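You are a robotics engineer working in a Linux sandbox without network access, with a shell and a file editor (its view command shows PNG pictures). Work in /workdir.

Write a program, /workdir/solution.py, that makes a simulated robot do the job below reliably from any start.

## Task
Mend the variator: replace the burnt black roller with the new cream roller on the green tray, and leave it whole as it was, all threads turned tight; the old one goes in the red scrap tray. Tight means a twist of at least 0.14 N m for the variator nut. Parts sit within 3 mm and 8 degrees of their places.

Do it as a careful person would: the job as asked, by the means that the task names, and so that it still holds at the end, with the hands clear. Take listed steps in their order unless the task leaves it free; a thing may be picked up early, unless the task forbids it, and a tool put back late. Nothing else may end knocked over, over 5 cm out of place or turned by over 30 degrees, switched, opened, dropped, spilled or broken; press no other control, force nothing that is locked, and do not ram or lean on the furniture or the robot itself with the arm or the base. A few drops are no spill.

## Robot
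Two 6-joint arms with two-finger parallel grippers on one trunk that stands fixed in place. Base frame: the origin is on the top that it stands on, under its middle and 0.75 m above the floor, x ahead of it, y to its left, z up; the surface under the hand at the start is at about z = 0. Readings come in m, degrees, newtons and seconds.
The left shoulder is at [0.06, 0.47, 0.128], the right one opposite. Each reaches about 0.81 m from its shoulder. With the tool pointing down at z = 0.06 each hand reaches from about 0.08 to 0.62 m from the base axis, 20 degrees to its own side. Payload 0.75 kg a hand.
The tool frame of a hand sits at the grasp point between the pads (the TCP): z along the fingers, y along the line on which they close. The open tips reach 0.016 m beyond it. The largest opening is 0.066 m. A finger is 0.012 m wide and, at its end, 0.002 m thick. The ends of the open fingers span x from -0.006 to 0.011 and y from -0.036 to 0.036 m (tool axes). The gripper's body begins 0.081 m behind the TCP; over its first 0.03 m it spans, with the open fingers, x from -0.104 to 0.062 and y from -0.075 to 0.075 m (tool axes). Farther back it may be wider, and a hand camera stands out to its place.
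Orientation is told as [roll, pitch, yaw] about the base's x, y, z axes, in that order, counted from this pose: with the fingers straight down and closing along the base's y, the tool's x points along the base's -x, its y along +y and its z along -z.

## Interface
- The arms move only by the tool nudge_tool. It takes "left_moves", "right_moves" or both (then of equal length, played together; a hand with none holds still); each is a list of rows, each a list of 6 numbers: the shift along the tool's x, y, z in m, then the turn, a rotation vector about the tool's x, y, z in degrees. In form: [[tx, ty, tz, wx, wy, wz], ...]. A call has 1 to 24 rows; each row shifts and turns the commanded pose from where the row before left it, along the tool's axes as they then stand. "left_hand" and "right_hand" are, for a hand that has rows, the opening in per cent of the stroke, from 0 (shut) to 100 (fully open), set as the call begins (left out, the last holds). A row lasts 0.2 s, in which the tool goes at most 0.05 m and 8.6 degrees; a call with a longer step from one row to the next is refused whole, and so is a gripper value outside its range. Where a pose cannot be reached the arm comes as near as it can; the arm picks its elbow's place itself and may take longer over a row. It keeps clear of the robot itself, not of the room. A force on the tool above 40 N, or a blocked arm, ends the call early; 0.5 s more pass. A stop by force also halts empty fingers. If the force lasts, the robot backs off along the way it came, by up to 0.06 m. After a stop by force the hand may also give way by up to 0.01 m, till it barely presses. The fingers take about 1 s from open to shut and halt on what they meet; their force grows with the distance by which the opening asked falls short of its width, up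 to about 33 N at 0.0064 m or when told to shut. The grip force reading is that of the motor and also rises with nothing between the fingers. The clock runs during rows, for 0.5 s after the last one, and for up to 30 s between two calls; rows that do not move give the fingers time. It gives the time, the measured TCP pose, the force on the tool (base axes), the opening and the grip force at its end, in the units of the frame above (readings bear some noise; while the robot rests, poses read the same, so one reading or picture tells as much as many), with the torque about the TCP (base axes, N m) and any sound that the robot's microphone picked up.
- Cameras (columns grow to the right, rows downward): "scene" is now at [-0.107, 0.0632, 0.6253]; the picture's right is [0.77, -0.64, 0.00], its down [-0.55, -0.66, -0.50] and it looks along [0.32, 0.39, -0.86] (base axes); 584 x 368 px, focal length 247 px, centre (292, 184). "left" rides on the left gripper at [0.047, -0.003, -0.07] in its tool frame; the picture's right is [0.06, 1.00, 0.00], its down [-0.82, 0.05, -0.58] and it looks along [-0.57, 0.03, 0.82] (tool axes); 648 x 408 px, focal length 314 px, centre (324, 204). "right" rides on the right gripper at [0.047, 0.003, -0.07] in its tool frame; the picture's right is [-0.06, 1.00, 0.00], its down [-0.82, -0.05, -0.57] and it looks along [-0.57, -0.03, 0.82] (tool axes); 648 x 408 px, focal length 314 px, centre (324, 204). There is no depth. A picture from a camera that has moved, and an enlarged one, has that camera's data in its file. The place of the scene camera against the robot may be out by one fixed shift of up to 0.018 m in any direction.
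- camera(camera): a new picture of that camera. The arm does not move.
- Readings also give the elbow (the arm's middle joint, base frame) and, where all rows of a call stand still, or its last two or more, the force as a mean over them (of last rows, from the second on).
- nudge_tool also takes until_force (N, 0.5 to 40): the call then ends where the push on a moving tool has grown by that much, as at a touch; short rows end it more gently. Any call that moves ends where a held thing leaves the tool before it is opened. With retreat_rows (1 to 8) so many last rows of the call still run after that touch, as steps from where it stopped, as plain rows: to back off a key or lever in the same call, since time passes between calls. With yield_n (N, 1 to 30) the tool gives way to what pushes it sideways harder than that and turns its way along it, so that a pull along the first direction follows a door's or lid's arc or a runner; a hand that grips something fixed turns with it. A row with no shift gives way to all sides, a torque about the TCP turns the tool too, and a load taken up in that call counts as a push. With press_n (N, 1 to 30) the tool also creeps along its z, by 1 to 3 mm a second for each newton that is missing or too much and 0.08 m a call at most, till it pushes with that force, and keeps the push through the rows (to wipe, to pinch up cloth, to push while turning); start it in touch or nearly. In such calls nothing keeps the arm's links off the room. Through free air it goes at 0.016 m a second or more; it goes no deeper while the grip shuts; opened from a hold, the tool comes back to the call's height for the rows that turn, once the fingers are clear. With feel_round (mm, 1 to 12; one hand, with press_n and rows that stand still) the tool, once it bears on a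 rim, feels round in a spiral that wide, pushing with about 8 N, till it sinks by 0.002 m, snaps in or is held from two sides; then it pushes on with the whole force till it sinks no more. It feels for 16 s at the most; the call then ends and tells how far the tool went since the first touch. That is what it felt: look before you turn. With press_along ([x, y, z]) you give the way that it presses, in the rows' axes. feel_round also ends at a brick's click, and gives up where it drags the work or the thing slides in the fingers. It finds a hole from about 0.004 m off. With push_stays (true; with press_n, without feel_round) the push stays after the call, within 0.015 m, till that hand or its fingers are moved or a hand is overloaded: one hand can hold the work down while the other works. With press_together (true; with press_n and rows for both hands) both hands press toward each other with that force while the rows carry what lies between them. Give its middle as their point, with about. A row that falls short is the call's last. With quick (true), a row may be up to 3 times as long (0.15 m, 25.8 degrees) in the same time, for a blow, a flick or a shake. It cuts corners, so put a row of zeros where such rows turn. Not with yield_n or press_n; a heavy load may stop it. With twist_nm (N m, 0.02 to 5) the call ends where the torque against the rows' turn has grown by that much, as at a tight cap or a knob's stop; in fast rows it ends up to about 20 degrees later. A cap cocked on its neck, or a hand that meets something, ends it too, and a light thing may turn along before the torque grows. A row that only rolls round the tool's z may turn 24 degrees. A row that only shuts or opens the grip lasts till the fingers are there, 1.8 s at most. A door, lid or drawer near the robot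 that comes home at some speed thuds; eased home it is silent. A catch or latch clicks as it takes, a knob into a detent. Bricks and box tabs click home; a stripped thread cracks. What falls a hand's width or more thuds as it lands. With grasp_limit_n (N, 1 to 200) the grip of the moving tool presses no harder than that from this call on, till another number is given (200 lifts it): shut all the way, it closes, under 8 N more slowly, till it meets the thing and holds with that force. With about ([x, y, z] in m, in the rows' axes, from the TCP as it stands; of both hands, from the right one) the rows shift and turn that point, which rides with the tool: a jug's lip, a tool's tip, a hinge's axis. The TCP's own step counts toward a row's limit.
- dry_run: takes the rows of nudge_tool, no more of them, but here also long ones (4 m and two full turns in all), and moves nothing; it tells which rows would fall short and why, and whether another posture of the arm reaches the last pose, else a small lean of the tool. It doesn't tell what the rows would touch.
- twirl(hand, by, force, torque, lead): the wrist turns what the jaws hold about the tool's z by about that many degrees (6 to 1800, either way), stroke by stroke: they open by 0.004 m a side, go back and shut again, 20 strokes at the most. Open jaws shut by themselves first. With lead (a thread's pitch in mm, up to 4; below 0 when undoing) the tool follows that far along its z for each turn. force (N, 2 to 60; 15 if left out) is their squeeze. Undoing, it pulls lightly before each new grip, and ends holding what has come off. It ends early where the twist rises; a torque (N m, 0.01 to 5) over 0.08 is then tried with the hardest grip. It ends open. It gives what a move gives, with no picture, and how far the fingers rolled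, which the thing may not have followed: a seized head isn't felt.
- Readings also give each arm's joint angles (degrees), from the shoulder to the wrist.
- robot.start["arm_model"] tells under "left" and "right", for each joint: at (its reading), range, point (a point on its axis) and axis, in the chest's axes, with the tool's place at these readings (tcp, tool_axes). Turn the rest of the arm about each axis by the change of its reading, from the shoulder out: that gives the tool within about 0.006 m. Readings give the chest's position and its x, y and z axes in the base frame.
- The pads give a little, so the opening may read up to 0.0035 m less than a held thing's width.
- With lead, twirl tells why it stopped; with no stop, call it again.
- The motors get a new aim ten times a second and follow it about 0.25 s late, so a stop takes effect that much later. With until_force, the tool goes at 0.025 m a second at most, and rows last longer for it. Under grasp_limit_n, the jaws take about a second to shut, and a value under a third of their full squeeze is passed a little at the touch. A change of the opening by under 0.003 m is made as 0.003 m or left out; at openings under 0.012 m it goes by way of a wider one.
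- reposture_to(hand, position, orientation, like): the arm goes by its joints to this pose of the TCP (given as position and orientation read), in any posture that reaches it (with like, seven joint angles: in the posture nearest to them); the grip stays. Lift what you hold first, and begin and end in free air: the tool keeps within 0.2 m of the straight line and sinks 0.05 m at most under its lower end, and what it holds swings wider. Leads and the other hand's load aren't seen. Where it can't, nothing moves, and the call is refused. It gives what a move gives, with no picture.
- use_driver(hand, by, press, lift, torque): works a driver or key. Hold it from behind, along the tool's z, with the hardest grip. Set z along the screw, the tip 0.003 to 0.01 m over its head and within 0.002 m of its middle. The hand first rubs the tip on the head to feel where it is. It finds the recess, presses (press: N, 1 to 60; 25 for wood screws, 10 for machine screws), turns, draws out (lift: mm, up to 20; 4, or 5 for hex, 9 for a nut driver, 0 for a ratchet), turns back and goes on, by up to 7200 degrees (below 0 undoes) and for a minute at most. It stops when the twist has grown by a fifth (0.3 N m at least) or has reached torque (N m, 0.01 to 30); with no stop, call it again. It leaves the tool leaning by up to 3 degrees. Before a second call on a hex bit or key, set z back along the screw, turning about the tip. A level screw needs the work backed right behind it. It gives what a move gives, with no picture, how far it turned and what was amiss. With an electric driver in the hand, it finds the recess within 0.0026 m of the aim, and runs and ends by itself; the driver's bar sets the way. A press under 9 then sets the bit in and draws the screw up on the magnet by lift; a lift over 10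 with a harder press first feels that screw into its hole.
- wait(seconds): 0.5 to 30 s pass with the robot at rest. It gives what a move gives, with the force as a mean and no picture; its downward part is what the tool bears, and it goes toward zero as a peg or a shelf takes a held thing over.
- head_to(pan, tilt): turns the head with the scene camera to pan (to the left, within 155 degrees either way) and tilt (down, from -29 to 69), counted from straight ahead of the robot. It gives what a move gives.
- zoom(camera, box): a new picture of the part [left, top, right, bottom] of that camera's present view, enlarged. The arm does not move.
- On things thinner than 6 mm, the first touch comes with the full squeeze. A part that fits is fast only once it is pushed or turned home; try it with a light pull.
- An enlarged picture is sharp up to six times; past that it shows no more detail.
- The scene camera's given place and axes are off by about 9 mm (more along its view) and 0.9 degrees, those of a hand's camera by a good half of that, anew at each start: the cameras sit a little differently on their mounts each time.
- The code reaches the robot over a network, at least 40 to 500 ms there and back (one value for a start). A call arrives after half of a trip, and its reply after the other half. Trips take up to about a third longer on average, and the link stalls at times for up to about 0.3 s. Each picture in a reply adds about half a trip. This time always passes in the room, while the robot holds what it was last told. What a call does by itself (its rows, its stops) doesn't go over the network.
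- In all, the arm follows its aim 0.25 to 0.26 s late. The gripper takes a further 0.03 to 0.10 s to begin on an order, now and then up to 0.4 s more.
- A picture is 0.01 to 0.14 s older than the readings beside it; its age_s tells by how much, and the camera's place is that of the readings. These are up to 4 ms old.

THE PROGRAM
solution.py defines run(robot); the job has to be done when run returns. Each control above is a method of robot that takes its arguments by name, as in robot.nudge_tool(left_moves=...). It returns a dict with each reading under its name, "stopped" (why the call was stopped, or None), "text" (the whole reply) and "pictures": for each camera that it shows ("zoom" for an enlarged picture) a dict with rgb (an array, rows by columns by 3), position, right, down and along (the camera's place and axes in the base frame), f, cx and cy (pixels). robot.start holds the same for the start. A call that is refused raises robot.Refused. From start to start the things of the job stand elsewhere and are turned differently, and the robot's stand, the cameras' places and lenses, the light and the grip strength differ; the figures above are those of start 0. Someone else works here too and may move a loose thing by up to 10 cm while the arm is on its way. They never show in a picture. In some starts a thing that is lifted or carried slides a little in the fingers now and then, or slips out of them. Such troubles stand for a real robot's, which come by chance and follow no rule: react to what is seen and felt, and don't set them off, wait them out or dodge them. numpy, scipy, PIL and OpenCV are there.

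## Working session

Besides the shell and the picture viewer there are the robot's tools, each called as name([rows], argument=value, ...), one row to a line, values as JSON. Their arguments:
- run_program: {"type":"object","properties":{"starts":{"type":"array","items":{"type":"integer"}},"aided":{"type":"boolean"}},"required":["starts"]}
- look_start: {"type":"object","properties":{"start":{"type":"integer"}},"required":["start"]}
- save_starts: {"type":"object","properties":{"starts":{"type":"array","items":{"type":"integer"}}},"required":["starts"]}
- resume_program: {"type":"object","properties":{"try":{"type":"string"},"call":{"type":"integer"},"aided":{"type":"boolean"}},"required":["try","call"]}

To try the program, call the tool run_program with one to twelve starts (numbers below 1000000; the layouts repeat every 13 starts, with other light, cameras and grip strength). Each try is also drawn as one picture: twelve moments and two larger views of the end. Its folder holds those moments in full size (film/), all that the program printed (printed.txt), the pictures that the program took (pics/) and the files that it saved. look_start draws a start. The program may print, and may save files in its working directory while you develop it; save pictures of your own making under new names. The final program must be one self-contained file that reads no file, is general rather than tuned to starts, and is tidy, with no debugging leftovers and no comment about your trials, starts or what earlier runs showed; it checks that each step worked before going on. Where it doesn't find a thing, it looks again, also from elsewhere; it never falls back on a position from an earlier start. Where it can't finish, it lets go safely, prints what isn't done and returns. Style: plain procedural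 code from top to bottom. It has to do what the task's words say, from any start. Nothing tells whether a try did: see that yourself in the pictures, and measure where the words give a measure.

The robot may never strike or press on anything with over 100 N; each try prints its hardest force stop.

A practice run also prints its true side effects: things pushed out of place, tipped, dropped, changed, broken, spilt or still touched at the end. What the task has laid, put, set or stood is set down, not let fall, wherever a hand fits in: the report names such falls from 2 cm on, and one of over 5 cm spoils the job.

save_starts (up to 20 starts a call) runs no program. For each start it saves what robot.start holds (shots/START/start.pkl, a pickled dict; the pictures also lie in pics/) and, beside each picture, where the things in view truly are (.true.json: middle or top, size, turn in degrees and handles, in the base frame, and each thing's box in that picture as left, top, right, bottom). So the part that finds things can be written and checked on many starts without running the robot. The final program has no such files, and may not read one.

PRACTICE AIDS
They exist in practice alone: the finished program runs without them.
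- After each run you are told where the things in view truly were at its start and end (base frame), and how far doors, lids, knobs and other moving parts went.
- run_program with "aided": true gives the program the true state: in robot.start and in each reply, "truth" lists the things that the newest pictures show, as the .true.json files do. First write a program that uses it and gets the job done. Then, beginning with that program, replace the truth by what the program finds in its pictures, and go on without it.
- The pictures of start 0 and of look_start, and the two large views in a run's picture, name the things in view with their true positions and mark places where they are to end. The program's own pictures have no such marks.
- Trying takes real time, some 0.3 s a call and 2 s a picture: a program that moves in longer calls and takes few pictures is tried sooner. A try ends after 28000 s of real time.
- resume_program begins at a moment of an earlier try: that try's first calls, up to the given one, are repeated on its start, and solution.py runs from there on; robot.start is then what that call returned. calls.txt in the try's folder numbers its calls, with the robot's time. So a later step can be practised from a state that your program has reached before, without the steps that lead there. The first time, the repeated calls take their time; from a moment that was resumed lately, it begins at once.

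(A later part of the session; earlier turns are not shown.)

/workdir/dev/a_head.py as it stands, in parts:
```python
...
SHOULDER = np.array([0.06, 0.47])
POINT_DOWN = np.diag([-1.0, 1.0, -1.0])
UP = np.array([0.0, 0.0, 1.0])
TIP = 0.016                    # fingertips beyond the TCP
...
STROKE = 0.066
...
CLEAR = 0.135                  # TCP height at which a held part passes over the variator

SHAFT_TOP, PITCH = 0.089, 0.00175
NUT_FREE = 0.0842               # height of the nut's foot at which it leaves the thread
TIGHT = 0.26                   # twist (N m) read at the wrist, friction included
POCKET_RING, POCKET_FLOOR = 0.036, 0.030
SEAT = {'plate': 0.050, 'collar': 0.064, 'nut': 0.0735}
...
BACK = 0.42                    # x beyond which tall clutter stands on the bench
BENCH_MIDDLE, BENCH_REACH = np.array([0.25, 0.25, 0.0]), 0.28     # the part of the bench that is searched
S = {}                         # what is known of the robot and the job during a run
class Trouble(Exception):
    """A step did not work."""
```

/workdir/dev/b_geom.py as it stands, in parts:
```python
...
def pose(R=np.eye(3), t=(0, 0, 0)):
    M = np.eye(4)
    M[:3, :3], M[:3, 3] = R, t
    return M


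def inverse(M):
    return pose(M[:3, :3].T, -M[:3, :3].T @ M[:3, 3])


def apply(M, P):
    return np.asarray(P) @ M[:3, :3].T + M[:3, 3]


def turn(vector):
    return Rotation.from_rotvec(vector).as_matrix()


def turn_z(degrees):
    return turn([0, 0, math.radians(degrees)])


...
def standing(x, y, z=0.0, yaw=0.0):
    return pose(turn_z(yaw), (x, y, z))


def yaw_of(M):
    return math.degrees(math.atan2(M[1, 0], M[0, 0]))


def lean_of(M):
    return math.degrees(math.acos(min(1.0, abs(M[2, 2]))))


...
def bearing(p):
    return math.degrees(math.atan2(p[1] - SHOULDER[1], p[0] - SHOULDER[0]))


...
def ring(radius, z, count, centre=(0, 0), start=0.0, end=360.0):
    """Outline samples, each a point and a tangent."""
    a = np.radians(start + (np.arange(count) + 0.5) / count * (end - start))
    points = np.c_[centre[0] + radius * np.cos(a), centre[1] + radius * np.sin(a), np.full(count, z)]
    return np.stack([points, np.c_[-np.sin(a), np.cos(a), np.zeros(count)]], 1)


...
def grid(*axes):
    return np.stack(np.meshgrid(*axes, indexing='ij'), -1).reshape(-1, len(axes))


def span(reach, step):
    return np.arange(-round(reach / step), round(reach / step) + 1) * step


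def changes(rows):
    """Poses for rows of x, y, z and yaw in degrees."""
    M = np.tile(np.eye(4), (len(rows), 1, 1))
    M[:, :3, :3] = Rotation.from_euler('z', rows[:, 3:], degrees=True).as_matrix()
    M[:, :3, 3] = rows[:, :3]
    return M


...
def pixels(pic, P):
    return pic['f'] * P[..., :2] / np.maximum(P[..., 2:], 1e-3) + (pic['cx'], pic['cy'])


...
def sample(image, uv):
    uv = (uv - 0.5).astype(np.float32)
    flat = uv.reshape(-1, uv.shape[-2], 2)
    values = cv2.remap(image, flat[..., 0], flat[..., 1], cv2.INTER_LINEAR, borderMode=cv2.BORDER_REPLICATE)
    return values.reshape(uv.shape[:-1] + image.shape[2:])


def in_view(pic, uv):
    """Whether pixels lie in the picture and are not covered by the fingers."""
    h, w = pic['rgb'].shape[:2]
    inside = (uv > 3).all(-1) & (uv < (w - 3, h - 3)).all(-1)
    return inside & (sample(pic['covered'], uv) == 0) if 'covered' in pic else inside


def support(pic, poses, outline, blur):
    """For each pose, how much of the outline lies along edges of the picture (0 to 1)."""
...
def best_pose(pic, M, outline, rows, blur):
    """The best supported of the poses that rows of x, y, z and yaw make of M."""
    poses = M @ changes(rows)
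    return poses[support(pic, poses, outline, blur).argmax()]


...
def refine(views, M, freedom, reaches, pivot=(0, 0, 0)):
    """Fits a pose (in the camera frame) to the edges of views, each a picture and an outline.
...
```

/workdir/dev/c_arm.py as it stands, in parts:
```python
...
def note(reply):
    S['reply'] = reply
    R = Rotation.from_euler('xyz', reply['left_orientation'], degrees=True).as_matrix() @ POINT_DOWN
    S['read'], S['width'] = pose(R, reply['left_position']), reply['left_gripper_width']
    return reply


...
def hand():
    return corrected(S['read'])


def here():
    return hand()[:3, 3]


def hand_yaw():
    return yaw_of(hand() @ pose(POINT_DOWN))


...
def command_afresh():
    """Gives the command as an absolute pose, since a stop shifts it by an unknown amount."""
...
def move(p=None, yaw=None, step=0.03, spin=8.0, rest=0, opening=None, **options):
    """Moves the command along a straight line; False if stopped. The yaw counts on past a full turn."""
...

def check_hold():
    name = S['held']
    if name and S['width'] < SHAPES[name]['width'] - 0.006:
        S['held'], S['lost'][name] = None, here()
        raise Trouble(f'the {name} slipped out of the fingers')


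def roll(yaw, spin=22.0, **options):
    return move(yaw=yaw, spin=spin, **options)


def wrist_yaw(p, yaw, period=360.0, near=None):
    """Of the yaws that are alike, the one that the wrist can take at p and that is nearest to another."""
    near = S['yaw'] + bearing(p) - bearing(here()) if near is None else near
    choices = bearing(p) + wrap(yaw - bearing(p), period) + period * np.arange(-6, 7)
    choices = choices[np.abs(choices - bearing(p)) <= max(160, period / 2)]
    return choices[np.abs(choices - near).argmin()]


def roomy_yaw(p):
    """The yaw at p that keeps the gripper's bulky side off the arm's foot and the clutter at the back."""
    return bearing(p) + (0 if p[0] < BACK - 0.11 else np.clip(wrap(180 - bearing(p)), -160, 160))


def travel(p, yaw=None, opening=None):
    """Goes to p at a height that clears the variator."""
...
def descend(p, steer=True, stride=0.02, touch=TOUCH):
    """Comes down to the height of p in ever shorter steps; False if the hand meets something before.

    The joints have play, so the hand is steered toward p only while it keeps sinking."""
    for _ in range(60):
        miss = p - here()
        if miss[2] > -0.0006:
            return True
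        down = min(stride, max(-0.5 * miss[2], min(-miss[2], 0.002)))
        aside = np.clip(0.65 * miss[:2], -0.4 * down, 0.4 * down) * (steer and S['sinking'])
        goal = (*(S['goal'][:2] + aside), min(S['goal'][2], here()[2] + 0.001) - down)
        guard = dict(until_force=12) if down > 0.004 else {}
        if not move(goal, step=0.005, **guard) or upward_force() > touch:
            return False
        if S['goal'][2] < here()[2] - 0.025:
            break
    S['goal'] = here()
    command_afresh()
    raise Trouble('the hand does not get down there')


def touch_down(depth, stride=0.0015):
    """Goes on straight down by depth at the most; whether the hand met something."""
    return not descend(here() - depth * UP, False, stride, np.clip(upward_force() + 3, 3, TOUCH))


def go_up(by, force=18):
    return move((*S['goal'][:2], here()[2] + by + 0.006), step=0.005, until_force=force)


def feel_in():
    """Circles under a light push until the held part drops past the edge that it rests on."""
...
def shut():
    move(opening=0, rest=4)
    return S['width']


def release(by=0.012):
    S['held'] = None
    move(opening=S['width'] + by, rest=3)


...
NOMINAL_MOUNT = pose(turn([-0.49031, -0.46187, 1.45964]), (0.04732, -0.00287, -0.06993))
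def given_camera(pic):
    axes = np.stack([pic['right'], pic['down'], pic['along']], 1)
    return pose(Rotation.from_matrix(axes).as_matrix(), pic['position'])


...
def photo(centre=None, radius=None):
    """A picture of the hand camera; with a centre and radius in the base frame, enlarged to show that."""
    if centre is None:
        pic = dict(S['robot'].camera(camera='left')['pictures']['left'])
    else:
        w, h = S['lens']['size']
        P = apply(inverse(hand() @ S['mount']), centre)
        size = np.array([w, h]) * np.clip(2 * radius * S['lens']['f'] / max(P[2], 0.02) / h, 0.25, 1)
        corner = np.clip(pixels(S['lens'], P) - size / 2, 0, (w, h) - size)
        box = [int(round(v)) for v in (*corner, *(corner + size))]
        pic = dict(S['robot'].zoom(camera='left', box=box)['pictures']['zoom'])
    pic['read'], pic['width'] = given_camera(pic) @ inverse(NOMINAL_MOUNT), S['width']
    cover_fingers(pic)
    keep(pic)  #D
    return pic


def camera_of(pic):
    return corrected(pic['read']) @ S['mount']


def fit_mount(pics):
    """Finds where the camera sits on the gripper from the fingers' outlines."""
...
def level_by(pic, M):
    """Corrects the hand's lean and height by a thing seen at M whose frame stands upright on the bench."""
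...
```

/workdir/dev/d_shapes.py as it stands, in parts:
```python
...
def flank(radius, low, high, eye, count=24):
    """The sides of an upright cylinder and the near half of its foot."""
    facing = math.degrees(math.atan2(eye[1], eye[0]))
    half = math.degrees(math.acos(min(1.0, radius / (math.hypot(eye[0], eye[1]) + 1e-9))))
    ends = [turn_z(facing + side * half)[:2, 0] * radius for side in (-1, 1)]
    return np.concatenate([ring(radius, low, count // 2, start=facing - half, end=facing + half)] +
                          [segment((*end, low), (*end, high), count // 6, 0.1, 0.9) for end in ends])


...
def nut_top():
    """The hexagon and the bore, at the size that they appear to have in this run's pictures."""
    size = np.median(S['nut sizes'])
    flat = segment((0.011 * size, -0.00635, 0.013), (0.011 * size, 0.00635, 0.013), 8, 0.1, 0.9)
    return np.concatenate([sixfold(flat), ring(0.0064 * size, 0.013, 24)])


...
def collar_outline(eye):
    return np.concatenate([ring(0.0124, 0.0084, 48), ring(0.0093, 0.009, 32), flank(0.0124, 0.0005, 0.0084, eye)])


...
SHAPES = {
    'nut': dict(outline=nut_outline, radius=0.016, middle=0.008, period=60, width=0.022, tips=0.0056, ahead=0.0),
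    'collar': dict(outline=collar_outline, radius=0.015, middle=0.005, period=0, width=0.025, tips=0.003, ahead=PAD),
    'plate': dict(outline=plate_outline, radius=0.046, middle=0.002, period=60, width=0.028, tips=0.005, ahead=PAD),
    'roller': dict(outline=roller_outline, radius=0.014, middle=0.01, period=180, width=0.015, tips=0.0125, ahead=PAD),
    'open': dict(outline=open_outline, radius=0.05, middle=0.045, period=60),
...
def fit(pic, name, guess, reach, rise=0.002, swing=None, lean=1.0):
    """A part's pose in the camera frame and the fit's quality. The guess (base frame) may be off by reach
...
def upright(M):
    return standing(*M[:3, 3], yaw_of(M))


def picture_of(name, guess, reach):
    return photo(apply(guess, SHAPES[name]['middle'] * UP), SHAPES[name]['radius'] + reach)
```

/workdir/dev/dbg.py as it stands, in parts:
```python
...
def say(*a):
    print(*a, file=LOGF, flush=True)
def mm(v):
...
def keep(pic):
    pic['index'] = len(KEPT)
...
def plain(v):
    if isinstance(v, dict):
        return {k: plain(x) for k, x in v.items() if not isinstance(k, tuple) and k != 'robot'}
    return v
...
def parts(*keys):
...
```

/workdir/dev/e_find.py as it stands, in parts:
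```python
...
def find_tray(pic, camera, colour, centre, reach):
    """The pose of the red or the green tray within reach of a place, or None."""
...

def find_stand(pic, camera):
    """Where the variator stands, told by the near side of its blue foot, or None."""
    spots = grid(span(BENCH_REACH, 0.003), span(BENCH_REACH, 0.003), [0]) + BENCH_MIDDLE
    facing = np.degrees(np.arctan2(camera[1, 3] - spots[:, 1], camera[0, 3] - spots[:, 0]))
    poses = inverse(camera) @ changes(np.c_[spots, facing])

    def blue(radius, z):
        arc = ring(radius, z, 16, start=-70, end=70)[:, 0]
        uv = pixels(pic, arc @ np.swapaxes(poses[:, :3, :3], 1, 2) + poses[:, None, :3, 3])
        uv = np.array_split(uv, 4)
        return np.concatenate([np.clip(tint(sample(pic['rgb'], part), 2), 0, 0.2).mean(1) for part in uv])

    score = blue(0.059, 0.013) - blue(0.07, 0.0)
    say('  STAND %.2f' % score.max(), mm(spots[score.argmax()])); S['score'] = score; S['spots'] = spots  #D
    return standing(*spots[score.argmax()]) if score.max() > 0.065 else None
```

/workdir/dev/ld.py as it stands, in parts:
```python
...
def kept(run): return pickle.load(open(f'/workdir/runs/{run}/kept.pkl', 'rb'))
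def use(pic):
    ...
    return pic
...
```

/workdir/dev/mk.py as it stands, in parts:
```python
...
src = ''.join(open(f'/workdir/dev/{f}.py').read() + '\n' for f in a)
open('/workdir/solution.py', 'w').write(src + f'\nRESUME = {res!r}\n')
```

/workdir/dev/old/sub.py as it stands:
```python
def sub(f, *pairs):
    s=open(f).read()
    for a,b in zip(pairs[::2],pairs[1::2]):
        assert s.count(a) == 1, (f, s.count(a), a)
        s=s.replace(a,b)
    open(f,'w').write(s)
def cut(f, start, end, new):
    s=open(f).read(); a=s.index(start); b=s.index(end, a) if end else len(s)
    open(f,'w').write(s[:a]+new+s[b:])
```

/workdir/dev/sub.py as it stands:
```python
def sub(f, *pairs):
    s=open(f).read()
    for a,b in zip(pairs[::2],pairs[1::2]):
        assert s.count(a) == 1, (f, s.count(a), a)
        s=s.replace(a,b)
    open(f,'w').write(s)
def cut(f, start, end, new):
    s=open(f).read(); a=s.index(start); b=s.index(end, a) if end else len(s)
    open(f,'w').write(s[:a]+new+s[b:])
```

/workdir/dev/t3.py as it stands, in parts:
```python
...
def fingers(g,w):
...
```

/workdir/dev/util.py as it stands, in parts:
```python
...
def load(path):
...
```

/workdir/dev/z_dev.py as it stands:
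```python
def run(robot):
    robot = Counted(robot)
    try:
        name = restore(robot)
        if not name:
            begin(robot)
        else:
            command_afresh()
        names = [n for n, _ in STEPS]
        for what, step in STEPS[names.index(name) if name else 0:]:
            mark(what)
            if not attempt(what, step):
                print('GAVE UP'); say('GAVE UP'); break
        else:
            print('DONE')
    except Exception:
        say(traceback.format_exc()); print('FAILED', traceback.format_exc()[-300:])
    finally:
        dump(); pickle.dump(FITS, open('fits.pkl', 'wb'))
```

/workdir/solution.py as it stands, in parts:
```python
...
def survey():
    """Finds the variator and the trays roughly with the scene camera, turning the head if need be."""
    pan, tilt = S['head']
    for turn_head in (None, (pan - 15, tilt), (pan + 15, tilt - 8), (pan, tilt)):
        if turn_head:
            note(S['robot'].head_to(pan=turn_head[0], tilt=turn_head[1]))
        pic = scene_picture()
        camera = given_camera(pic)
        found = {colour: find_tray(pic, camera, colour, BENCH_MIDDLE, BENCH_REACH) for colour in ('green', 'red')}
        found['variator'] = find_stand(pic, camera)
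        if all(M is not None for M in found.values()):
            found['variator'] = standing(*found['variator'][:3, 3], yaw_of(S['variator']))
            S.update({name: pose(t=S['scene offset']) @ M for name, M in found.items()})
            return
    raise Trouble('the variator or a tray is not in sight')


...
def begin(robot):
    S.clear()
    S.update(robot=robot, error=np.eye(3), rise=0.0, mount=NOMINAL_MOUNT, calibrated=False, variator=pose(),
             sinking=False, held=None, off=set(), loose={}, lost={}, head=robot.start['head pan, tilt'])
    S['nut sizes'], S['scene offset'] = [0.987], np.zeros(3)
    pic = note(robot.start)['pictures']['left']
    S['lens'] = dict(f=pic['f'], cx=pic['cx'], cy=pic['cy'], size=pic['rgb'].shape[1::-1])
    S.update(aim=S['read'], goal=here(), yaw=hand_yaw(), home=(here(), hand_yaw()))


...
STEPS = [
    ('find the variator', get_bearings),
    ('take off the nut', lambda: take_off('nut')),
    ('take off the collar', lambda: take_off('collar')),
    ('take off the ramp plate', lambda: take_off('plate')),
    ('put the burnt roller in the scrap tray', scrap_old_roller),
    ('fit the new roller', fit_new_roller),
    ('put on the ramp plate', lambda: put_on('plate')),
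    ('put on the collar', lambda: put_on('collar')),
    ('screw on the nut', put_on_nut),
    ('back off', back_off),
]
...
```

```bash
cd /workdir/dev && python - <<'EOF'
exec(open('sub.py').read())
sub('d_shapes.py', "    return np.concatenate([ring(0.0124, 0.0084, 48), ring(0.0093, 0.009, 32), flank(0.0124, 0.0005, 0.0084, eye)])",
"    rings = [ring(0.012, 0.009, 40), ring(0.0097, 0.009, 28), ring(0.0088, 0.008, 28)]\n    return np.concatenate(rings + [flank(0.0125, 0.0007, 0.0083, eye)])",
"""    facing = math.degrees(math.atan2(eye[1], eye[0]))
    half = math.degrees(math.acos(min(1.0, radius / (math.hypot(eye[0], eye[1]) + 1e-9))))
""", """    if math.hypot(eye[0], eye[1]) < 1.1 * radius:
        return np.zeros((0, 2, 3))
    facing = math.degrees(math.atan2(eye[1], eye[0]))
    half = math.degrees(math.acos(radius / math.hypot(eye[0], eye[1])))
""")
EOF
cat > /tmp/t.py <<'EOF'
exec(open('ld.py').read())
R=[]
for s in (1,2,3,4,5,6,9,10,12):
    run=f'021_start{s}'; K=kept(run); F=[f for f in pickle.load(open(f'../runs/{run}/fits.pkl','rb')) if f['name']=='collar']
    for f in F:
        pic=use(K[f['pic']]); r=[]
        for d in ((0,0,0),(.002,-.001,.001),(-.002,.002,-.001)):
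            M,q=fit(pic,'collar',pose(t=d)@upright(f['guess']),0.004,0.004,0,3.0)
            r.append([*(inverse(f['M'])@M)[:3,3]*1000,q,lean_of(camera_of(pic)@M)])
        R.append(r)
R=np.array(R); np.set_printoptions(precision=2,suppress=True)
print(R.mean((0,1)),R.std((0,1)),R.min((0,1)),R.max((0,1)),np.ptp(R,axis=1).max(0))
EOF
python /tmp/t.py
```

```text
[ 0.12 -0.09 -0.29  0.82  0.71] [0.13 0.14 0.36 0.03 0.47] [-0.75 -0.33 -0.8   0.75  0.06] [0.31 0.57 1.72 0.88 1.86] [0.09 0.12 0.19 0.02 0.26]
```

```bash
cd /workdir/dev && cp f_job.py old/f_job_021.py && cat > f_job.py <<'EOF'

# ---------------------------------------------------------------- looking

def on_axis(z):
    return apply(S['variator'], z * UP)


def shade(pic, M):
    """How light the top of a roller is."""
    uv = pixels(pic, apply(inverse(camera_of(pic)) @ M, grid(span(0.004, 0.002), span(0.004, 0.002), [0.0195])))
    return np.median(sample(pic['rgb'], uv[None])[0].sum(1))


def has_colour(name, pic, M):
    """Tells the brass collar from other rings, and the two rollers from each other."""
    if name == 'collar':
        uv = pixels(pic, apply(inverse(camera_of(pic)) @ M, ring(0.0108, 0.009, 24)[:, 0]))
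        red, green, blue = sample(pic['rgb'], uv[None])[0].astype(float).T
        return np.median((green - blue) / (red + 20)) > 0.2
    return not name.endswith('roller') or (shade(pic, M) > S['half shade']) == (name == 'new roller')


def sight(name, guess, reach, **spread):
    """A part's pose in the base frame from a new picture, or None."""
    pic = picture_of(name, guess, reach)
    M, quality = fit(pic, name, guess, reach, **spread)
    M = camera_of(pic) @ M
    return M if quality > 0.5 and has_colour(name, pic, M) else None


def see(name, guess, reach, **spread):
    M = sight(name, guess, reach, **spread)
    if M is None:
        lose(name, guess[:3, 3])
        raise Trouble(f'the {name} is not where it was')
    return upright(M)


def see_variator(reach=0.004, rise=0.002, lean=1.0, swing=6, least=0.55):
    """Measures anew where the variator stands and how the hand leans; returns the picture."""
    name = 'open' if 'plate' in S['off'] else 'closed'
    for spread in ((reach, rise, swing, lean), (max(reach, 0.015), max(rise, 0.004), 30, max(lean, 2.0))):
        pic = picture_of(name, S['variator'], spread[0])
        M, quality = fit(pic, name, S['variator'], *spread)
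        if quality > least:
            level_by(pic, M)
            seen = camera_of(pic) @ M
            S['variator'] = standing(*apply(seen, 0.06 * UP)[:2], 0, yaw_of(seen))
            return pic
    raise Trouble('the variator is not where it was')


def over_variator(yaw, opening, height=0.125):
    travel(on_axis(CLEAR), yaw, opening)
    move(on_axis(height))
    return see_variator(0.008)


def scene_picture():
    pic = dict(S['robot'].camera(camera='scene')['pictures']['scene'])
    keep(pic)  #D
    return pic


def survey():
    """Finds the variator and the trays roughly with the scene camera, turning the head if need be."""
    pan, tilt = S['head']
    for turn_head in (None, (pan - 15, tilt), (pan + 15, tilt - 8), (pan, tilt)):
        if turn_head:
            note(S['robot'].head_to(pan=turn_head[0], tilt=turn_head[1]))
        pic = scene_picture()
        camera = given_camera(pic)
        found = {colour: find_tray(pic, camera, colour, BENCH_MIDDLE, BENCH_REACH) for colour in ('green', 'red')}
        found['variator'] = find_stand(pic, camera, yaw_of(S['variator']))
        if all(M is not None for M in found.values()):
            S.update({name: pose(t=S['scene offset']) @ M for name, M in found.items()})
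            return
    raise Trouble('the variator or a tray is not in sight')


def calibrate():
    """Measures the hand camera's place on the gripper, with the fingers at two openings."""
    for _ in range(3):
        pics = [photo()]
        move(yaw=S['yaw'] + 24, opening=0.04, rest=2)
        pics.append(photo())
        mount, quality = fit_mount(pics)
        move(opening=STROKE, rest=3)
        say('MOUNT', mm(mount[:3, 3] - NOMINAL_MOUNT[:3, 3]), quality)  #D
        if quality > 0.6:
            S['mount'], S['calibrated'] = mount, True
            return
    raise Trouble('the fingers are not made out in the picture')


def get_bearings():
    """Finds the variator with both cameras, and the trays. A held part is put down on the way."""
    travel(*S['home'])
    survey()
    if S['held']:
        park()
    rough = on_axis(0)
    yaw = bearing(rough) - 90
    travel(rough - 0.056 * turn_z(yaw)[:, 0] + 0.19 * UP, yaw, STROKE)
    if not S['calibrated']:
        calibrate()
    see_variator(0.05, 0.008, 3.0, 30, 0.4)
    travel(on_axis(CLEAR))
    see_variator(0.012, 0.004, 2.0, 10)
    S['scene offset'] = S['scene offset'] + on_axis(0) - rough
    for colour in ('green', 'red'):
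        S[colour] = pose(t=on_axis(0) - rough) @ S[colour]


def see_tray(colour):
    """Measures where a tray is, from above it."""
    travel(S[colour][:3, 3] + CLEAR * UP, roomy_yaw(S[colour][:3, 3]))
    pic = photo()
    tray = find_tray(pic, camera_of(pic), colour, S[colour][:3, 3], 0.04)
    if tray is None:
        raise Trouble(f'the {colour} tray is not where it was')
    S[colour] = tray
    return tray


def resting_places(name, centre):
    """Rows of x, y, z and yaw at which a part may lie near a place: on the bench, on the variator or round its shaft."""
    shape, axis = SHAPES[name], on_axis(0)[:2]
    yaws = np.arange(0, shape['period'] or 1, math.degrees(0.0035 / shape['radius']))
    rows = grid(centre[0] + span(0.13, 0.002), centre[1] + span(0.13, 0.002), [0], yaws)
    rows[np.linalg.norm(rows[:, :2] - axis, axis=1) < 0.058, 2] = 0.033 if 'plate' in S['off'] else 0.052
    if name.endswith('roller'):
        taken = [pocket(k)[:2, 3] for k in range(6) if k != S['pocket']]
        return rows[np.min([np.linalg.norm(rows[:, :2] - p, axis=1) for p in taken], 0) > 0.012]
    threaded = grid(*axis[:, None] + span(0.002, 0.001), np.arange(SEAT[name], SHAFT_TOP, 0.002), yaws)
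    return np.concatenate([rows, threaded])


def search_below(name):
    """Looks for a part under and around the hand; its pose or None."""
    pic, rows = photo(), resting_places(name, here())
    view = inverse(camera_of(pic))
    rows = rows[in_view(pic, pixels(pic, apply(view, rows[:, :3] + SHAPES[name]['middle'] * UP))[:, None])[:, 0]]
    outline = SHAPES[name]['outline'](np.array([0.0, 0.001, 0.2]))
    score = support(pic, view @ changes(rows), outline[::len(outline) // 30], 1.2)
    for _ in range(4):
        best = rows[score.argmax()]
        say('  CANDIDATE', mm(best[:3]), best[3], '%.2f' % score.max())  #D
        M = sight(name, standing(*best), 0.005, rise=0.008, lean=3.0, swing=min(15, SHAPES[name]['period']))
        if M is not None:
            return upright(M)
        score[np.linalg.norm(rows[:, :2] - best[:2], axis=1) < 0.012] = 0
    return None


def search(name):
    """Finds a lost part: from above the place where it was last known, then from all over the bench."""
    last = S['lost'][name][:2]
    places = grid([0.13, 0.25, 0.37], [0.13, 0.25, 0.37, 0.49])
    places = places[np.linalg.norm(places - SHOULDER, axis=1) > 0.17]
    places = [last, last, *places[np.argsort(np.linalg.norm(places - last, axis=1))]]
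    for k, place in enumerate(places):
        travel((*place, 0.18), bearing(place) + (-90, 90)[k % 2], STROKE)
        M = search_below(name)
        if M is not None:
            S['loose'][name] = M
            del S['lost'][name]
            return
    raise Trouble(f'the {name} is nowhere to be seen')


# ---------------------------------------------------------------- handling parts

def grip_place(name, foot, yaw):
    """Where the TCP has to be to grip a part."""
    shape = SHAPES[name]
    return foot + (shape['tips'] + TIP) * UP + turn_z(yaw)[:, 0] * shape['ahead']


def grip(name, p):
    """Comes down to p and shuts the fingers on a part."""
    if not descend(p) and here()[2] > p[2] + 0.0025:
        raise Trouble(f'the fingers met something above the {name}')
    if abs(shut() - SHAPES[name]['width']) > 0.003:
        raise Trouble(f'the fingers did not close on the {name}')


def hold(name, M):
    S['held'], S['in hand'] = name, inverse(pose(turn_z(hand_yaw()) @ POINT_DOWN, here())) @ M
    S['off'].add(name)
    S['loose'].pop(name, None)


def take(name, M, yaw, look_again):
    """Goes to a part at M, measures it once more from close by, and grips it."""
    move(grip_place(name, M[:3, 3], yaw) + 0.018 * UP, yaw, step=0.015, opening=SHAPES[name]['width'] + 0.012)
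    M = look_again(M)
    grip(name, grip_place(name, M[:3, 3], yaw))
    hold(name, M)
    parts()  #D


def held_pose():
    return hand() @ S['in hand']


def look_in_hand():
    """Measures how the held part sits between the fingers."""
    name = S['held']
    for reach in (0.003, 0.008):
        pic = picture_of(name, held_pose(), reach + 0.002)
        M, quality = fit(pic, name, upright(held_pose()), reach, reach + 0.001, 1500 * reach * bool(SHAPES[name]['period']), 1000 * reach)
        say('IN HAND', name, mm(S['in hand'][:3, 3]), '->', mm((S['mount'] @ M)[:3, 3]), 'lean %.1f' % lean_of(S['mount'] @ M))  #D
        parts()  #D
        if quality > 0.5:
            S['in hand'] = S['mount'] @ M
            return
    raise Trouble(f'the {name} is not made out between the fingers')


def holding_at(foot):
    """Where the TCP has to be for the held part's foot to be at a place."""
    return foot - turn_z(S['yaw']) @ POINT_DOWN @ S['in hand'][:3, 3]


def lift(height):
    """Draws the held part straight up until its foot is at that height."""
    if not go_up(height - held_pose()[2, 3]):
        raise Trouble(f"the {S['held']} is stuck")
    look_in_hand()


def insert(aim, height, mouth, seat, yaw):
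    """Fits the held part into a place until its foot is down at the seat's height.

    It is measured with its foot at height; aim() then gives the place, which it first meets at the mouth's height."""
    name, place = S['held'], aim(False)
    for _ in range(4):
        move(holding_at(place + height * UP), yaw, step=0.01)
        look_in_hand()
        if lean_of(S['in hand']) > 5:
            raise Trouble(f'the {name} is tilted in the fingers')
        place = aim(True)
        if descend(holding_at(place + (mouth + 0.002) * UP)) and not touch_down(0.006, 0.001):
            if descend(here() - (held_pose()[2, 3] - seat - 0.002) * UP, steer=False):
                touch_down(0.008)
        say('FOOT', name, mm(held_pose()[:3, 3] - place - seat * UP)); parts()  #D
        for _ in range(2):
            if seat + 0.002 < held_pose()[2, 3] < mouth + 0.004:
                feel_in()
                say('FELT', mm(held_pose()[:3, 3] - place - seat * UP)); parts()  #D
        if abs(held_pose()[2, 3] - seat) < 0.0025:
            return
        if not go_up(height + 0.008 - held_pose()[2, 3]):
            break
    raise Trouble(f'the {name} does not go down to its seat')


def set_down(spot):
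    """Stands the held part on a level place and backs off."""
    name = S['held']
    travel(spot + CLEAR * UP, roomy_yaw(spot))
    move(holding_at(spot + 0.04 * UP))
    if descend(holding_at(spot + 0.003 * UP)) and not touch_down(0.02):
        raise Trouble(f'nothing was felt under the {name}')
    if held_pose()[2, 3] > spot[2] + 0.012:
        S['taken'].append(spot[:2])
        raise Trouble(f'something is in the way of the {name}')
    M = S['loose'][name] = standing(*held_pose()[:2, 3], spot[2], yaw_of(held_pose()))
    release()
    move(S['goal'] + 0.04 * UP, step=0.015)
    S['loose'][name] = see(name, M, 0.01, rise=0.004)
    parts()  #D


def free_spot(name):
    """A bare place on the bench near the variator."""
    size = 0.056 if name == 'plate' else 0.02
    spots = grid(np.arange(0.02 + size, BACK - 0.11, 0.01), np.arange(0.12 + size, 0.53 - size, 0.01))
    things = [(SHOULDER, 0.195 - size), (S['variator'][:2, 3], 0.08 if name == 'plate' else 0.105)]
    things += [(S[tray][:2, 3], 0.075) for tray in ('green', 'red')] + [(p, 0.06) for p in S['taken']]
    things += [(M[:2, 3], 0.08 if other == 'plate' else 0.045) for other, M in S['loose'].items()]
    room = np.min([np.linalg.norm(spots - centre, axis=1) - radius - size for centre, radius in things], 0)
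    cost = np.linalg.norm(spots - S['variator'][:2, 3], axis=1) + 20 * np.maximum(-room, 0)
    return np.array([*spots[cost.argmin()], 0.0])


def park():
    set_down(free_spot(S['held']))


def grip_yaw(name, M):
    """The hand's yaw for gripping a loose part; beside the variator, the camera is on the outer side."""
    p, inward = M[:3, 3], on_axis(0)[:2] - M[:2, 3]
    yaw = roomy_yaw(p)
    if 0.015 < np.linalg.norm(inward) < 0.1:
        yaw = wrist_yaw(p, math.degrees(math.atan2(inward[1], inward[0])), 180, yaw)
    if name == 'nut':
        return wrist_yaw(p, yaw_of(M) + 90, 60, yaw)
    return wrist_yaw(p, yaw_of(M), 180, yaw) if name.endswith('roller') else yaw


def fetch(name):
    """Picks up a loose part."""
    M, fine = S['loose'][name], 5 if SHAPES[name]['period'] else 0
    over = on_shaft(M) or np.linalg.norm(M[:2, 3] - on_axis(0)[:2]) < 0.06
    travel((*M[:2, 3], 0.125 if over else 0.075), grip_yaw(name, M), SHAPES[name]['width'] + 0.012)
    M = see(name, M, 0.01, rise=0.006)
    take(name, M, grip_yaw(name, M), lambda M: see(name, M, 0.003, rise=0.003, swing=fine))
    lift(SHAFT_TOP + 0.008 if over else M[2, 3] + 0.02)


def on_shaft(M):
    return np.linalg.norm(M[:2, 3] - on_axis(0)[:2]) < 0.008


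# ---------------------------------------------------------------- the nut

def see_nut(pic, foot, spread):
    """The height and yaw of the nut on the shaft; its foot is within spread of a height."""
    V, outline = inverse(camera_of(pic)) @ S['variator'], nut_top()
    rows = grid(span(0.0008, 0.0004), span(0.0008, 0.0004), foot + span(spread, 0.0005), span(30, 3))
    M, quality = refine([(pic, outline)], best_pose(pic, V, outline[::2], rows, 2.0),
                        [0.002, 0.002, 0.003, 0.1, 0.1, 3], (4, 3, 2, 2), 0.013 * UP)
    # The line of sight to the nut's top meets the shaft's axis at the true height.
    (farther, top), aside = np.linalg.lstsq(np.c_[apply(M, 0.013 * UP), -V[:3, 2]], V[:3, 3], rcond=None)[:2]
    say('NUT', mm((inverse(V) @ M)[:3, 3]), mm(top - 0.013), 'size %.3f' % (farther * np.median(S['nut sizes'])), 'aside', mm(aside ** 0.5), 'yaw %.1f' % yaw_of(camera_of(pic) @ M), 'q %.2f' % quality); parts('nut', 'pulley')  #D
    if quality < 0.5 or aside > 0.0015 ** 2 or abs(farther - 1) > 0.04:
        raise Trouble('the nut is not seen on the shaft')
    S['nut sizes'].append(farther * np.median(S['nut sizes']))
    return top - 0.013, yaw_of(camera_of(pic) @ M)


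def grip_nut(foot, end, spread):
    """Grips the nut on the shaft with the wrist near one end of its travel; returns the nut's height."""
    start = bearing(on_axis(0)) + end
    if abs(S['yaw'] - start) > 35:
        roll(S['yaw'] + 60 * round((start - S['yaw']) / 60))
    foot, yaw = see_nut(see_variator(), foot, spread)
    yaw = wrist_yaw(on_axis(0), yaw + 90, 60, start)
    p = grip_place('nut', on_axis(foot), yaw)
    move((*S['goal'][:2], min(S['goal'][2], p[2] + 0.01)), yaw)
    grip('nut', p)
    return foot


def turn_nut(by, spin=22.0, **options):
    """Turns the gripped nut, counterclockwise if positive, and follows it down; returns how far it went."""
    yaw, lower = S['yaw'], S['goal'] + PITCH * min(by, 0) / 360 * UP
    if spin > 8:
        if by < 0:
            move(lower)
        roll(yaw + by, spin, **options)
    else:
        move(lower, yaw + by, spin=spin, **options)
    return S['yaw'] - yaw


def stroke_room(sign):
    return sign * 168 - (S['yaw'] - bearing(here()))


def let_go_of_nut():
    S['held'] = None
    move(opening=0.036, rest=2)
    move(S['goal'] + 0.022 * UP)


def unscrew_nut():
    """Ends with the nut in the hand, above the shaft."""
    over_variator(bearing(on_axis(0)) - 135, 0.036)
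    foot, spread = 0.079, 0.008
    for stroke in range(16):
        foot, spread = grip_nut(foot, -135, spread), 0.002
        turned = turn_nut(48, 4.0) if foot < SEAT['nut'] + 0.001 else 0
        turned += turn_nut(stroke_room(1))
        foot = min(foot + PITCH * turned / 360, NUT_FREE + 0.0012)
        say('TURNED', turned, mm(foot))  #D
        if foot > NUT_FREE or stroke > 8:
            start = here()[2]
            hold('nut', standing(*on_axis(foot), S['yaw'] + 90))
            if go_up(0.012, 10) and here()[2] > start + 0.006:
                lift(SHAFT_TOP + 0.012)
                return
            S['off'].remove('nut')
        let_go_of_nut()
    raise Trouble('the nut does not come off')


def shaft(measure):
    if measure:
        see_variator()
    return on_axis(0)


def start_nut():
    """Sets the held nut on the shaft and gives it the first turn."""
    travel(on_axis(CLEAR), bearing(on_axis(0)) + 160)
    insert(shaft, SHAFT_TOP + 0.014, SHAFT_TOP, NUT_FREE, S['yaw'])
    S['held'] = None
    S['off'].remove('nut')
    turn_nut(stroke_room(-1), 8.0, twist_nm=0.15)
    let_go_of_nut()


def twist():
    return S['reply']['left_wrist_torque'][2]


def tighten_nut():
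    foot, spread = 0.079, 0.008
    for _ in range(16):
        foot, spread = grip_nut(foot, 135, spread), 0.002
        if foot > SEAT['nut'] + 0.002:
            foot += PITCH / 360 * turn_nut(stroke_room(-1), twist_nm=0.12)
        else:
            turn_nut(stroke_room(-1), 6.0, twist_nm=0.08)
            while stroke_room(-1) < -6 and twist() < TIGHT:
                turn_nut(-6, 3.0)
        tight = twist() >= TIGHT
        let_go_of_nut()
        if tight:
            if abs(see_nut(see_variator(), foot, 0.003)[0] - SEAT['nut']) > 0.002:
                raise Trouble('the nut binds before it is down')
            return
    raise Trouble('the nut does not get tight')


def put_on_nut():
    if 'nut' in S['off']:
        fetch('nut')
        start_nut()
    else:
        over_variator(bearing(on_axis(0)) + 135, 0.036)
    tighten_nut()


# ---------------------------------------------------------------- collar and plate

def seat_of(name):
    return S['variator'] @ pose(t=SEAT[name] * UP)


def see_seat(name):
    see_variator()
    return seat_of(name)


def take_off(name):
    if name in S['off']:
        return
    if name == 'nut':
        unscrew_nut()
    else:
        over_variator(bearing(on_axis(0)), SHAPES[name]['width'] + 0.012)
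        take(name, seat_of(name), S['yaw'], lambda _: see_seat(name))
        lift(SHAFT_TOP + 0.008)
    park()


def put_on(name):
    """The plate hides the variator while it is carried, so that is measured before."""
    if name not in S['off']:
        return
    if name == 'plate':
        over_variator(bearing(on_axis(0)), 0.04)
    fetch(name)
    yaw = bearing(on_axis(0))
    if name == 'plate':
        yaw = wrist_yaw(on_axis(0), yaw_of(S['variator']) - yaw_of(pose(POINT_DOWN) @ S['in hand']))
    travel(on_axis(CLEAR), yaw)
    insert(lambda measure: shaft(measure and name == 'collar'), SHAFT_TOP + 0.012, SHOULDER_TOP, SEAT[name], yaw)
    release()
    S['loose'][name] = seat_of(name)
    go_up(0.125 - here()[2])
    M = S['loose'][name] = see(name, seat_of(name), 0.004, rise=0.004, swing=SHAPES[name]['period'] / 4)
    miss = inverse(seat_of(name)) @ M
    say('SEATED', name, mm(miss[:3, 3]), yaw_of(miss))  #D
    if np.linalg.norm(miss[:3, 3]) > 0.004 or name == 'plate' and abs(yaw_of(miss)) > 5:
        fetch(name)
        raise Trouble(f'the {name} did not sit right')
    S['off'].remove(name)
    del S['loose'][name]
    parts()  #D


# ---------------------------------------------------------------- the rollers

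def pocket(k):
    return S['variator'] @ pose(turn_z(60 * k)) @ pose(t=(POCKET_RING, 0, POCKET_FLOOR))


def pocket_yaw():
    """The hand's yaw at the pocket: the camera on the outer side, unless the wrist cannot turn so far."""
    M = pocket(S['pocket'])
    yaw = wrist_yaw(M[:3, 3], yaw_of(M) + 180)
    return yaw if abs(yaw - bearing(M[:3, 3])) < 168 else wrist_yaw(M[:3, 3], yaw_of(M))


def see_pocket(measure=True):
    if measure:
        see_variator()
    return pocket(S['pocket'])


def roller_shades():
    over_variator(bearing(on_axis(0)), STROKE, CLEAR)
    pic = photo()
    say('SHADES', [int(shade(pic, pocket(k))) for k in range(6)])  #D
    return np.array([shade(pic, pocket(k)) for k in range(6)])


def take_old_roller():
    shades = roller_shades()
    if shades.min() > 0.7 * np.sort(shades)[1]:
        raise Trouble('no roller looks burnt')
    S['pocket'], S['half shade'] = int(shades.argmin()), 0.41 * np.median(shades)
    travel((*pocket(S['pocket'])[:2, 3], CLEAR), pocket_yaw(), 0.027)
    take('old roller', see_pocket(), pocket_yaw(), lambda _: see_pocket())
    lift(0.06)


def in_red_tray(M):
    return np.abs(apply(inverse(S['red']), M[:3, 3])[:2]).max() < 0.034


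def scrap_old_roller():
    """Also serves as the check that the roller lies in the tray."""
    if 'old roller' not in S['off']:
        take_old_roller()
    else:
        see_tray('red')
        S['loose']['old roller'] = see('old roller', S['loose']['old roller'], 0.012, rise=0.004)
        if in_red_tray(S['loose']['old roller']):
            return
        fetch('old roller')
    set_down(see_tray('red')[:3, 3] - (0.004, 0, 0))


def fit_new_roller():
    if 'new roller' not in S['loose']:
        tray = see_tray('green')
        S['loose']['new roller'] = see('new roller', tray, 0.02, rise=0.004)
    fetch('new roller')
    travel((*pocket(S['pocket'])[:2, 3], CLEAR), pocket_yaw())
    see_variator(0.008)
    insert(lambda measure: see_pocket(measure)[:3, 3] * (1, 1, 0), 0.056, 0.04, POCKET_FLOOR, pocket_yaw())
    release(0.008)
    S['loose']['new roller'] = pocket(S['pocket'])
    go_up(0.03)
    M = S['loose']['new roller'] = see('new roller', see_pocket(), 0.004, rise=0.004, swing=6)
    say('SEATED roller', mm(M[:3, 3] - pocket(S['pocket'])[:3, 3]))  #D
    if np.linalg.norm(M[:3, 3] - pocket(S['pocket'])[:3, 3]) > 0.006:
        raise Trouble('the new roller does not lie in its pocket')
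    del S['loose']['new roller']
    parts()  #D
EOF
cat > h_run.py <<'EOF'

# ---------------------------------------------------------------- the job

def begin(robot):
    S.clear()
    S.update(robot=robot, error=np.eye(3), rise=0.0, mount=NOMINAL_MOUNT, calibrated=False, variator=pose(),
             sinking=False, held=None, off=set(), loose={}, lost={}, taken=[], head=robot.start['head pan, tilt'])
    S['nut sizes'], S['scene offset'] = [0.987], np.zeros(3)
    pic = note(robot.start)['pictures']['left']
    S['lens'] = dict(f=pic['f'], cx=pic['cx'], cy=pic['cy'], size=pic['rgb'].shape[1::-1])
    S.update(aim=S['read'], goal=here(), yaw=hand_yaw(), home=(here(), hand_yaw()))


def back_off():
    travel(*S['home'])


def draw_back():
    if not S['held'] and S['width'] < 0.05:
        release(0.008)
    if here()[2] < CLEAR:
        go_up(CLEAR - here()[2])


def recover():
    """After a trouble: empties the hand, finds what is lost or has moved, and clears strays off the variator."""
    draw_back()
    if not S['lost']:
        get_bearings()
    for name in list(S['lost']):
        search(name)
    for name, M in list(S['loose'].items()):
        if name in SEAT and np.linalg.norm(M[:2, 3] - on_axis(0)[:2]) < 0.06 + SHAPES[name]['radius']:
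            fetch(name)
            park()


def attempt(what, step):
    for tried in range(5):
        try:
            if tried:
                recover()
            command_afresh()
            step()
            return True
        except (Trouble, S['robot'].Refused) as trouble:
            print(f'Could not {what} yet: {trouble}')
            say('TROUBLE', what, trouble); parts(); scene_picture(); photo()  #D
    return False


def give_up():
    """Leaves nothing in the hand, and the hand clear."""
    for step in (draw_back, lambda: S['held'] and park(), draw_back, back_off):
        try:
            step()
        except (Trouble, S['robot'].Refused) as trouble:
            print(f'While stopping: {trouble}')


STEPS = [
    ('find the variator', get_bearings),
    ('take off the nut', lambda: take_off('nut')),
    ('take off the collar', lambda: take_off('collar')),
    ('take off the ramp plate', lambda: take_off('plate')),
    ('put the burnt roller in the scrap tray', scrap_old_roller),
    ('fit the new roller', fit_new_roller),
    ('put on the ramp plate', lambda: put_on('plate')),
    ('put on the collar', lambda: put_on('collar')),
    ('screw on the nut', put_on_nut),
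    ('check the scrap tray', scrap_old_roller),
    ('back off', back_off),
]
EOF
cat > i_final.py <<'EOF'

def run(robot):
    begin(robot)
    for k, (what, step) in enumerate(STEPS):
        if not attempt(what, step):
            give_up()
            print('Not done: ' + '; '.join(what for what, _ in STEPS[k:]))
            return
    print('The variator is mended and the burnt roller lies in the scrap tray.')
EOF
python - <<'EOF'
exec(open('sub.py').read())
sub('a_head.py', "SHAFT_TOP, PITCH = 0.089, 0.00175\nNUT_FREE = 0.0842               #", "SHAFT_TOP, SHOULDER_TOP, PITCH = 0.089, 0.0715, 0.00175\nNUT_FREE = 0.0842              #")
sub('c_arm.py', """        S['held'], S['lost'][name] = None, here()
        raise""", """        S['held'] = None
        lose(name, here())
        raise""",
"def check_hold():", "def lose(name, place):\n    S['lost'][name] = place\n    S['loose'].pop(name, None)\n\n\ndef check_hold():",
"        goal = (*(S['goal'][:2] + aside), min(S['goal'][2], here()[2] + 0.001) - down)\n",
"        top = S['goal'][2] if S['sinking'] else min(S['goal'][2], here()[2] + 0.001)\n        goal = (*(S['goal'][:2] + aside), top - down)\n")
sub('e_find.py', "def find_stand(pic, camera):", "def find_stand(pic, camera, yaw):", "standing(*spots[score.argmax()]) if", "standing(*spots[score.argmax()], yaw) if")
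sub('f_job.py', "    over = on_shaft(M) or np.linalg", "    over = np.linalg", """def on_shaft(M):
    return np.linalg.norm(M[:2, 3] - on_axis(0)[:2]) < 0.008


""", "")
sub('z_dev.py', "print('GAVE UP'); say('GAVE UP'); break", "print('GAVE UP'); say('GAVE UP'); give_up(); break")
sub('dbg.py', "return {k: plain(x) for k, x in v.items() if not isinstance(k, tuple) and k != 'robot'}", "return {k: plain(x) for k, x in v.items() if not isinstance(k, tuple) and k not in ('robot', 'pictures', 'truth')}")
EOF
cat > final.sh <<'EOF'
#!/bin/bash
# builds the clean program
cd /workdir/dev; cat a_head.py b_geom.py c_arm.py d_shapes.py e_find.py f_job.py h_run.py i_final.py | grep -v '#D$' > /tmp/clean.py
python - <<'PY'
import re, ast
s=open('/tmp/clean.py').read()
s=re.sub(r'\n*\n(# -{20,}[^\n]*\n)', r'\n\n\n\1', s)
s=re.sub(r'\n+\n(def run)', r'\n\n\n\1', s)
s=re.sub(r'\n{4,}', '\n\n\n', s).replace('Rotation\n\n\n# ---','Rotation\n\n# ---').rstrip('\n')+'\n'
ast.parse(s); open('/workdir/solution.py','w').write(s)
print(s.count('\n'),'lines; longest',max(map(len,s.split('\n'))))
PY
EOF
chmod +x final.sh; ./final.sh; ./mk.sh
```

```text
1287 lines; longest 138
```

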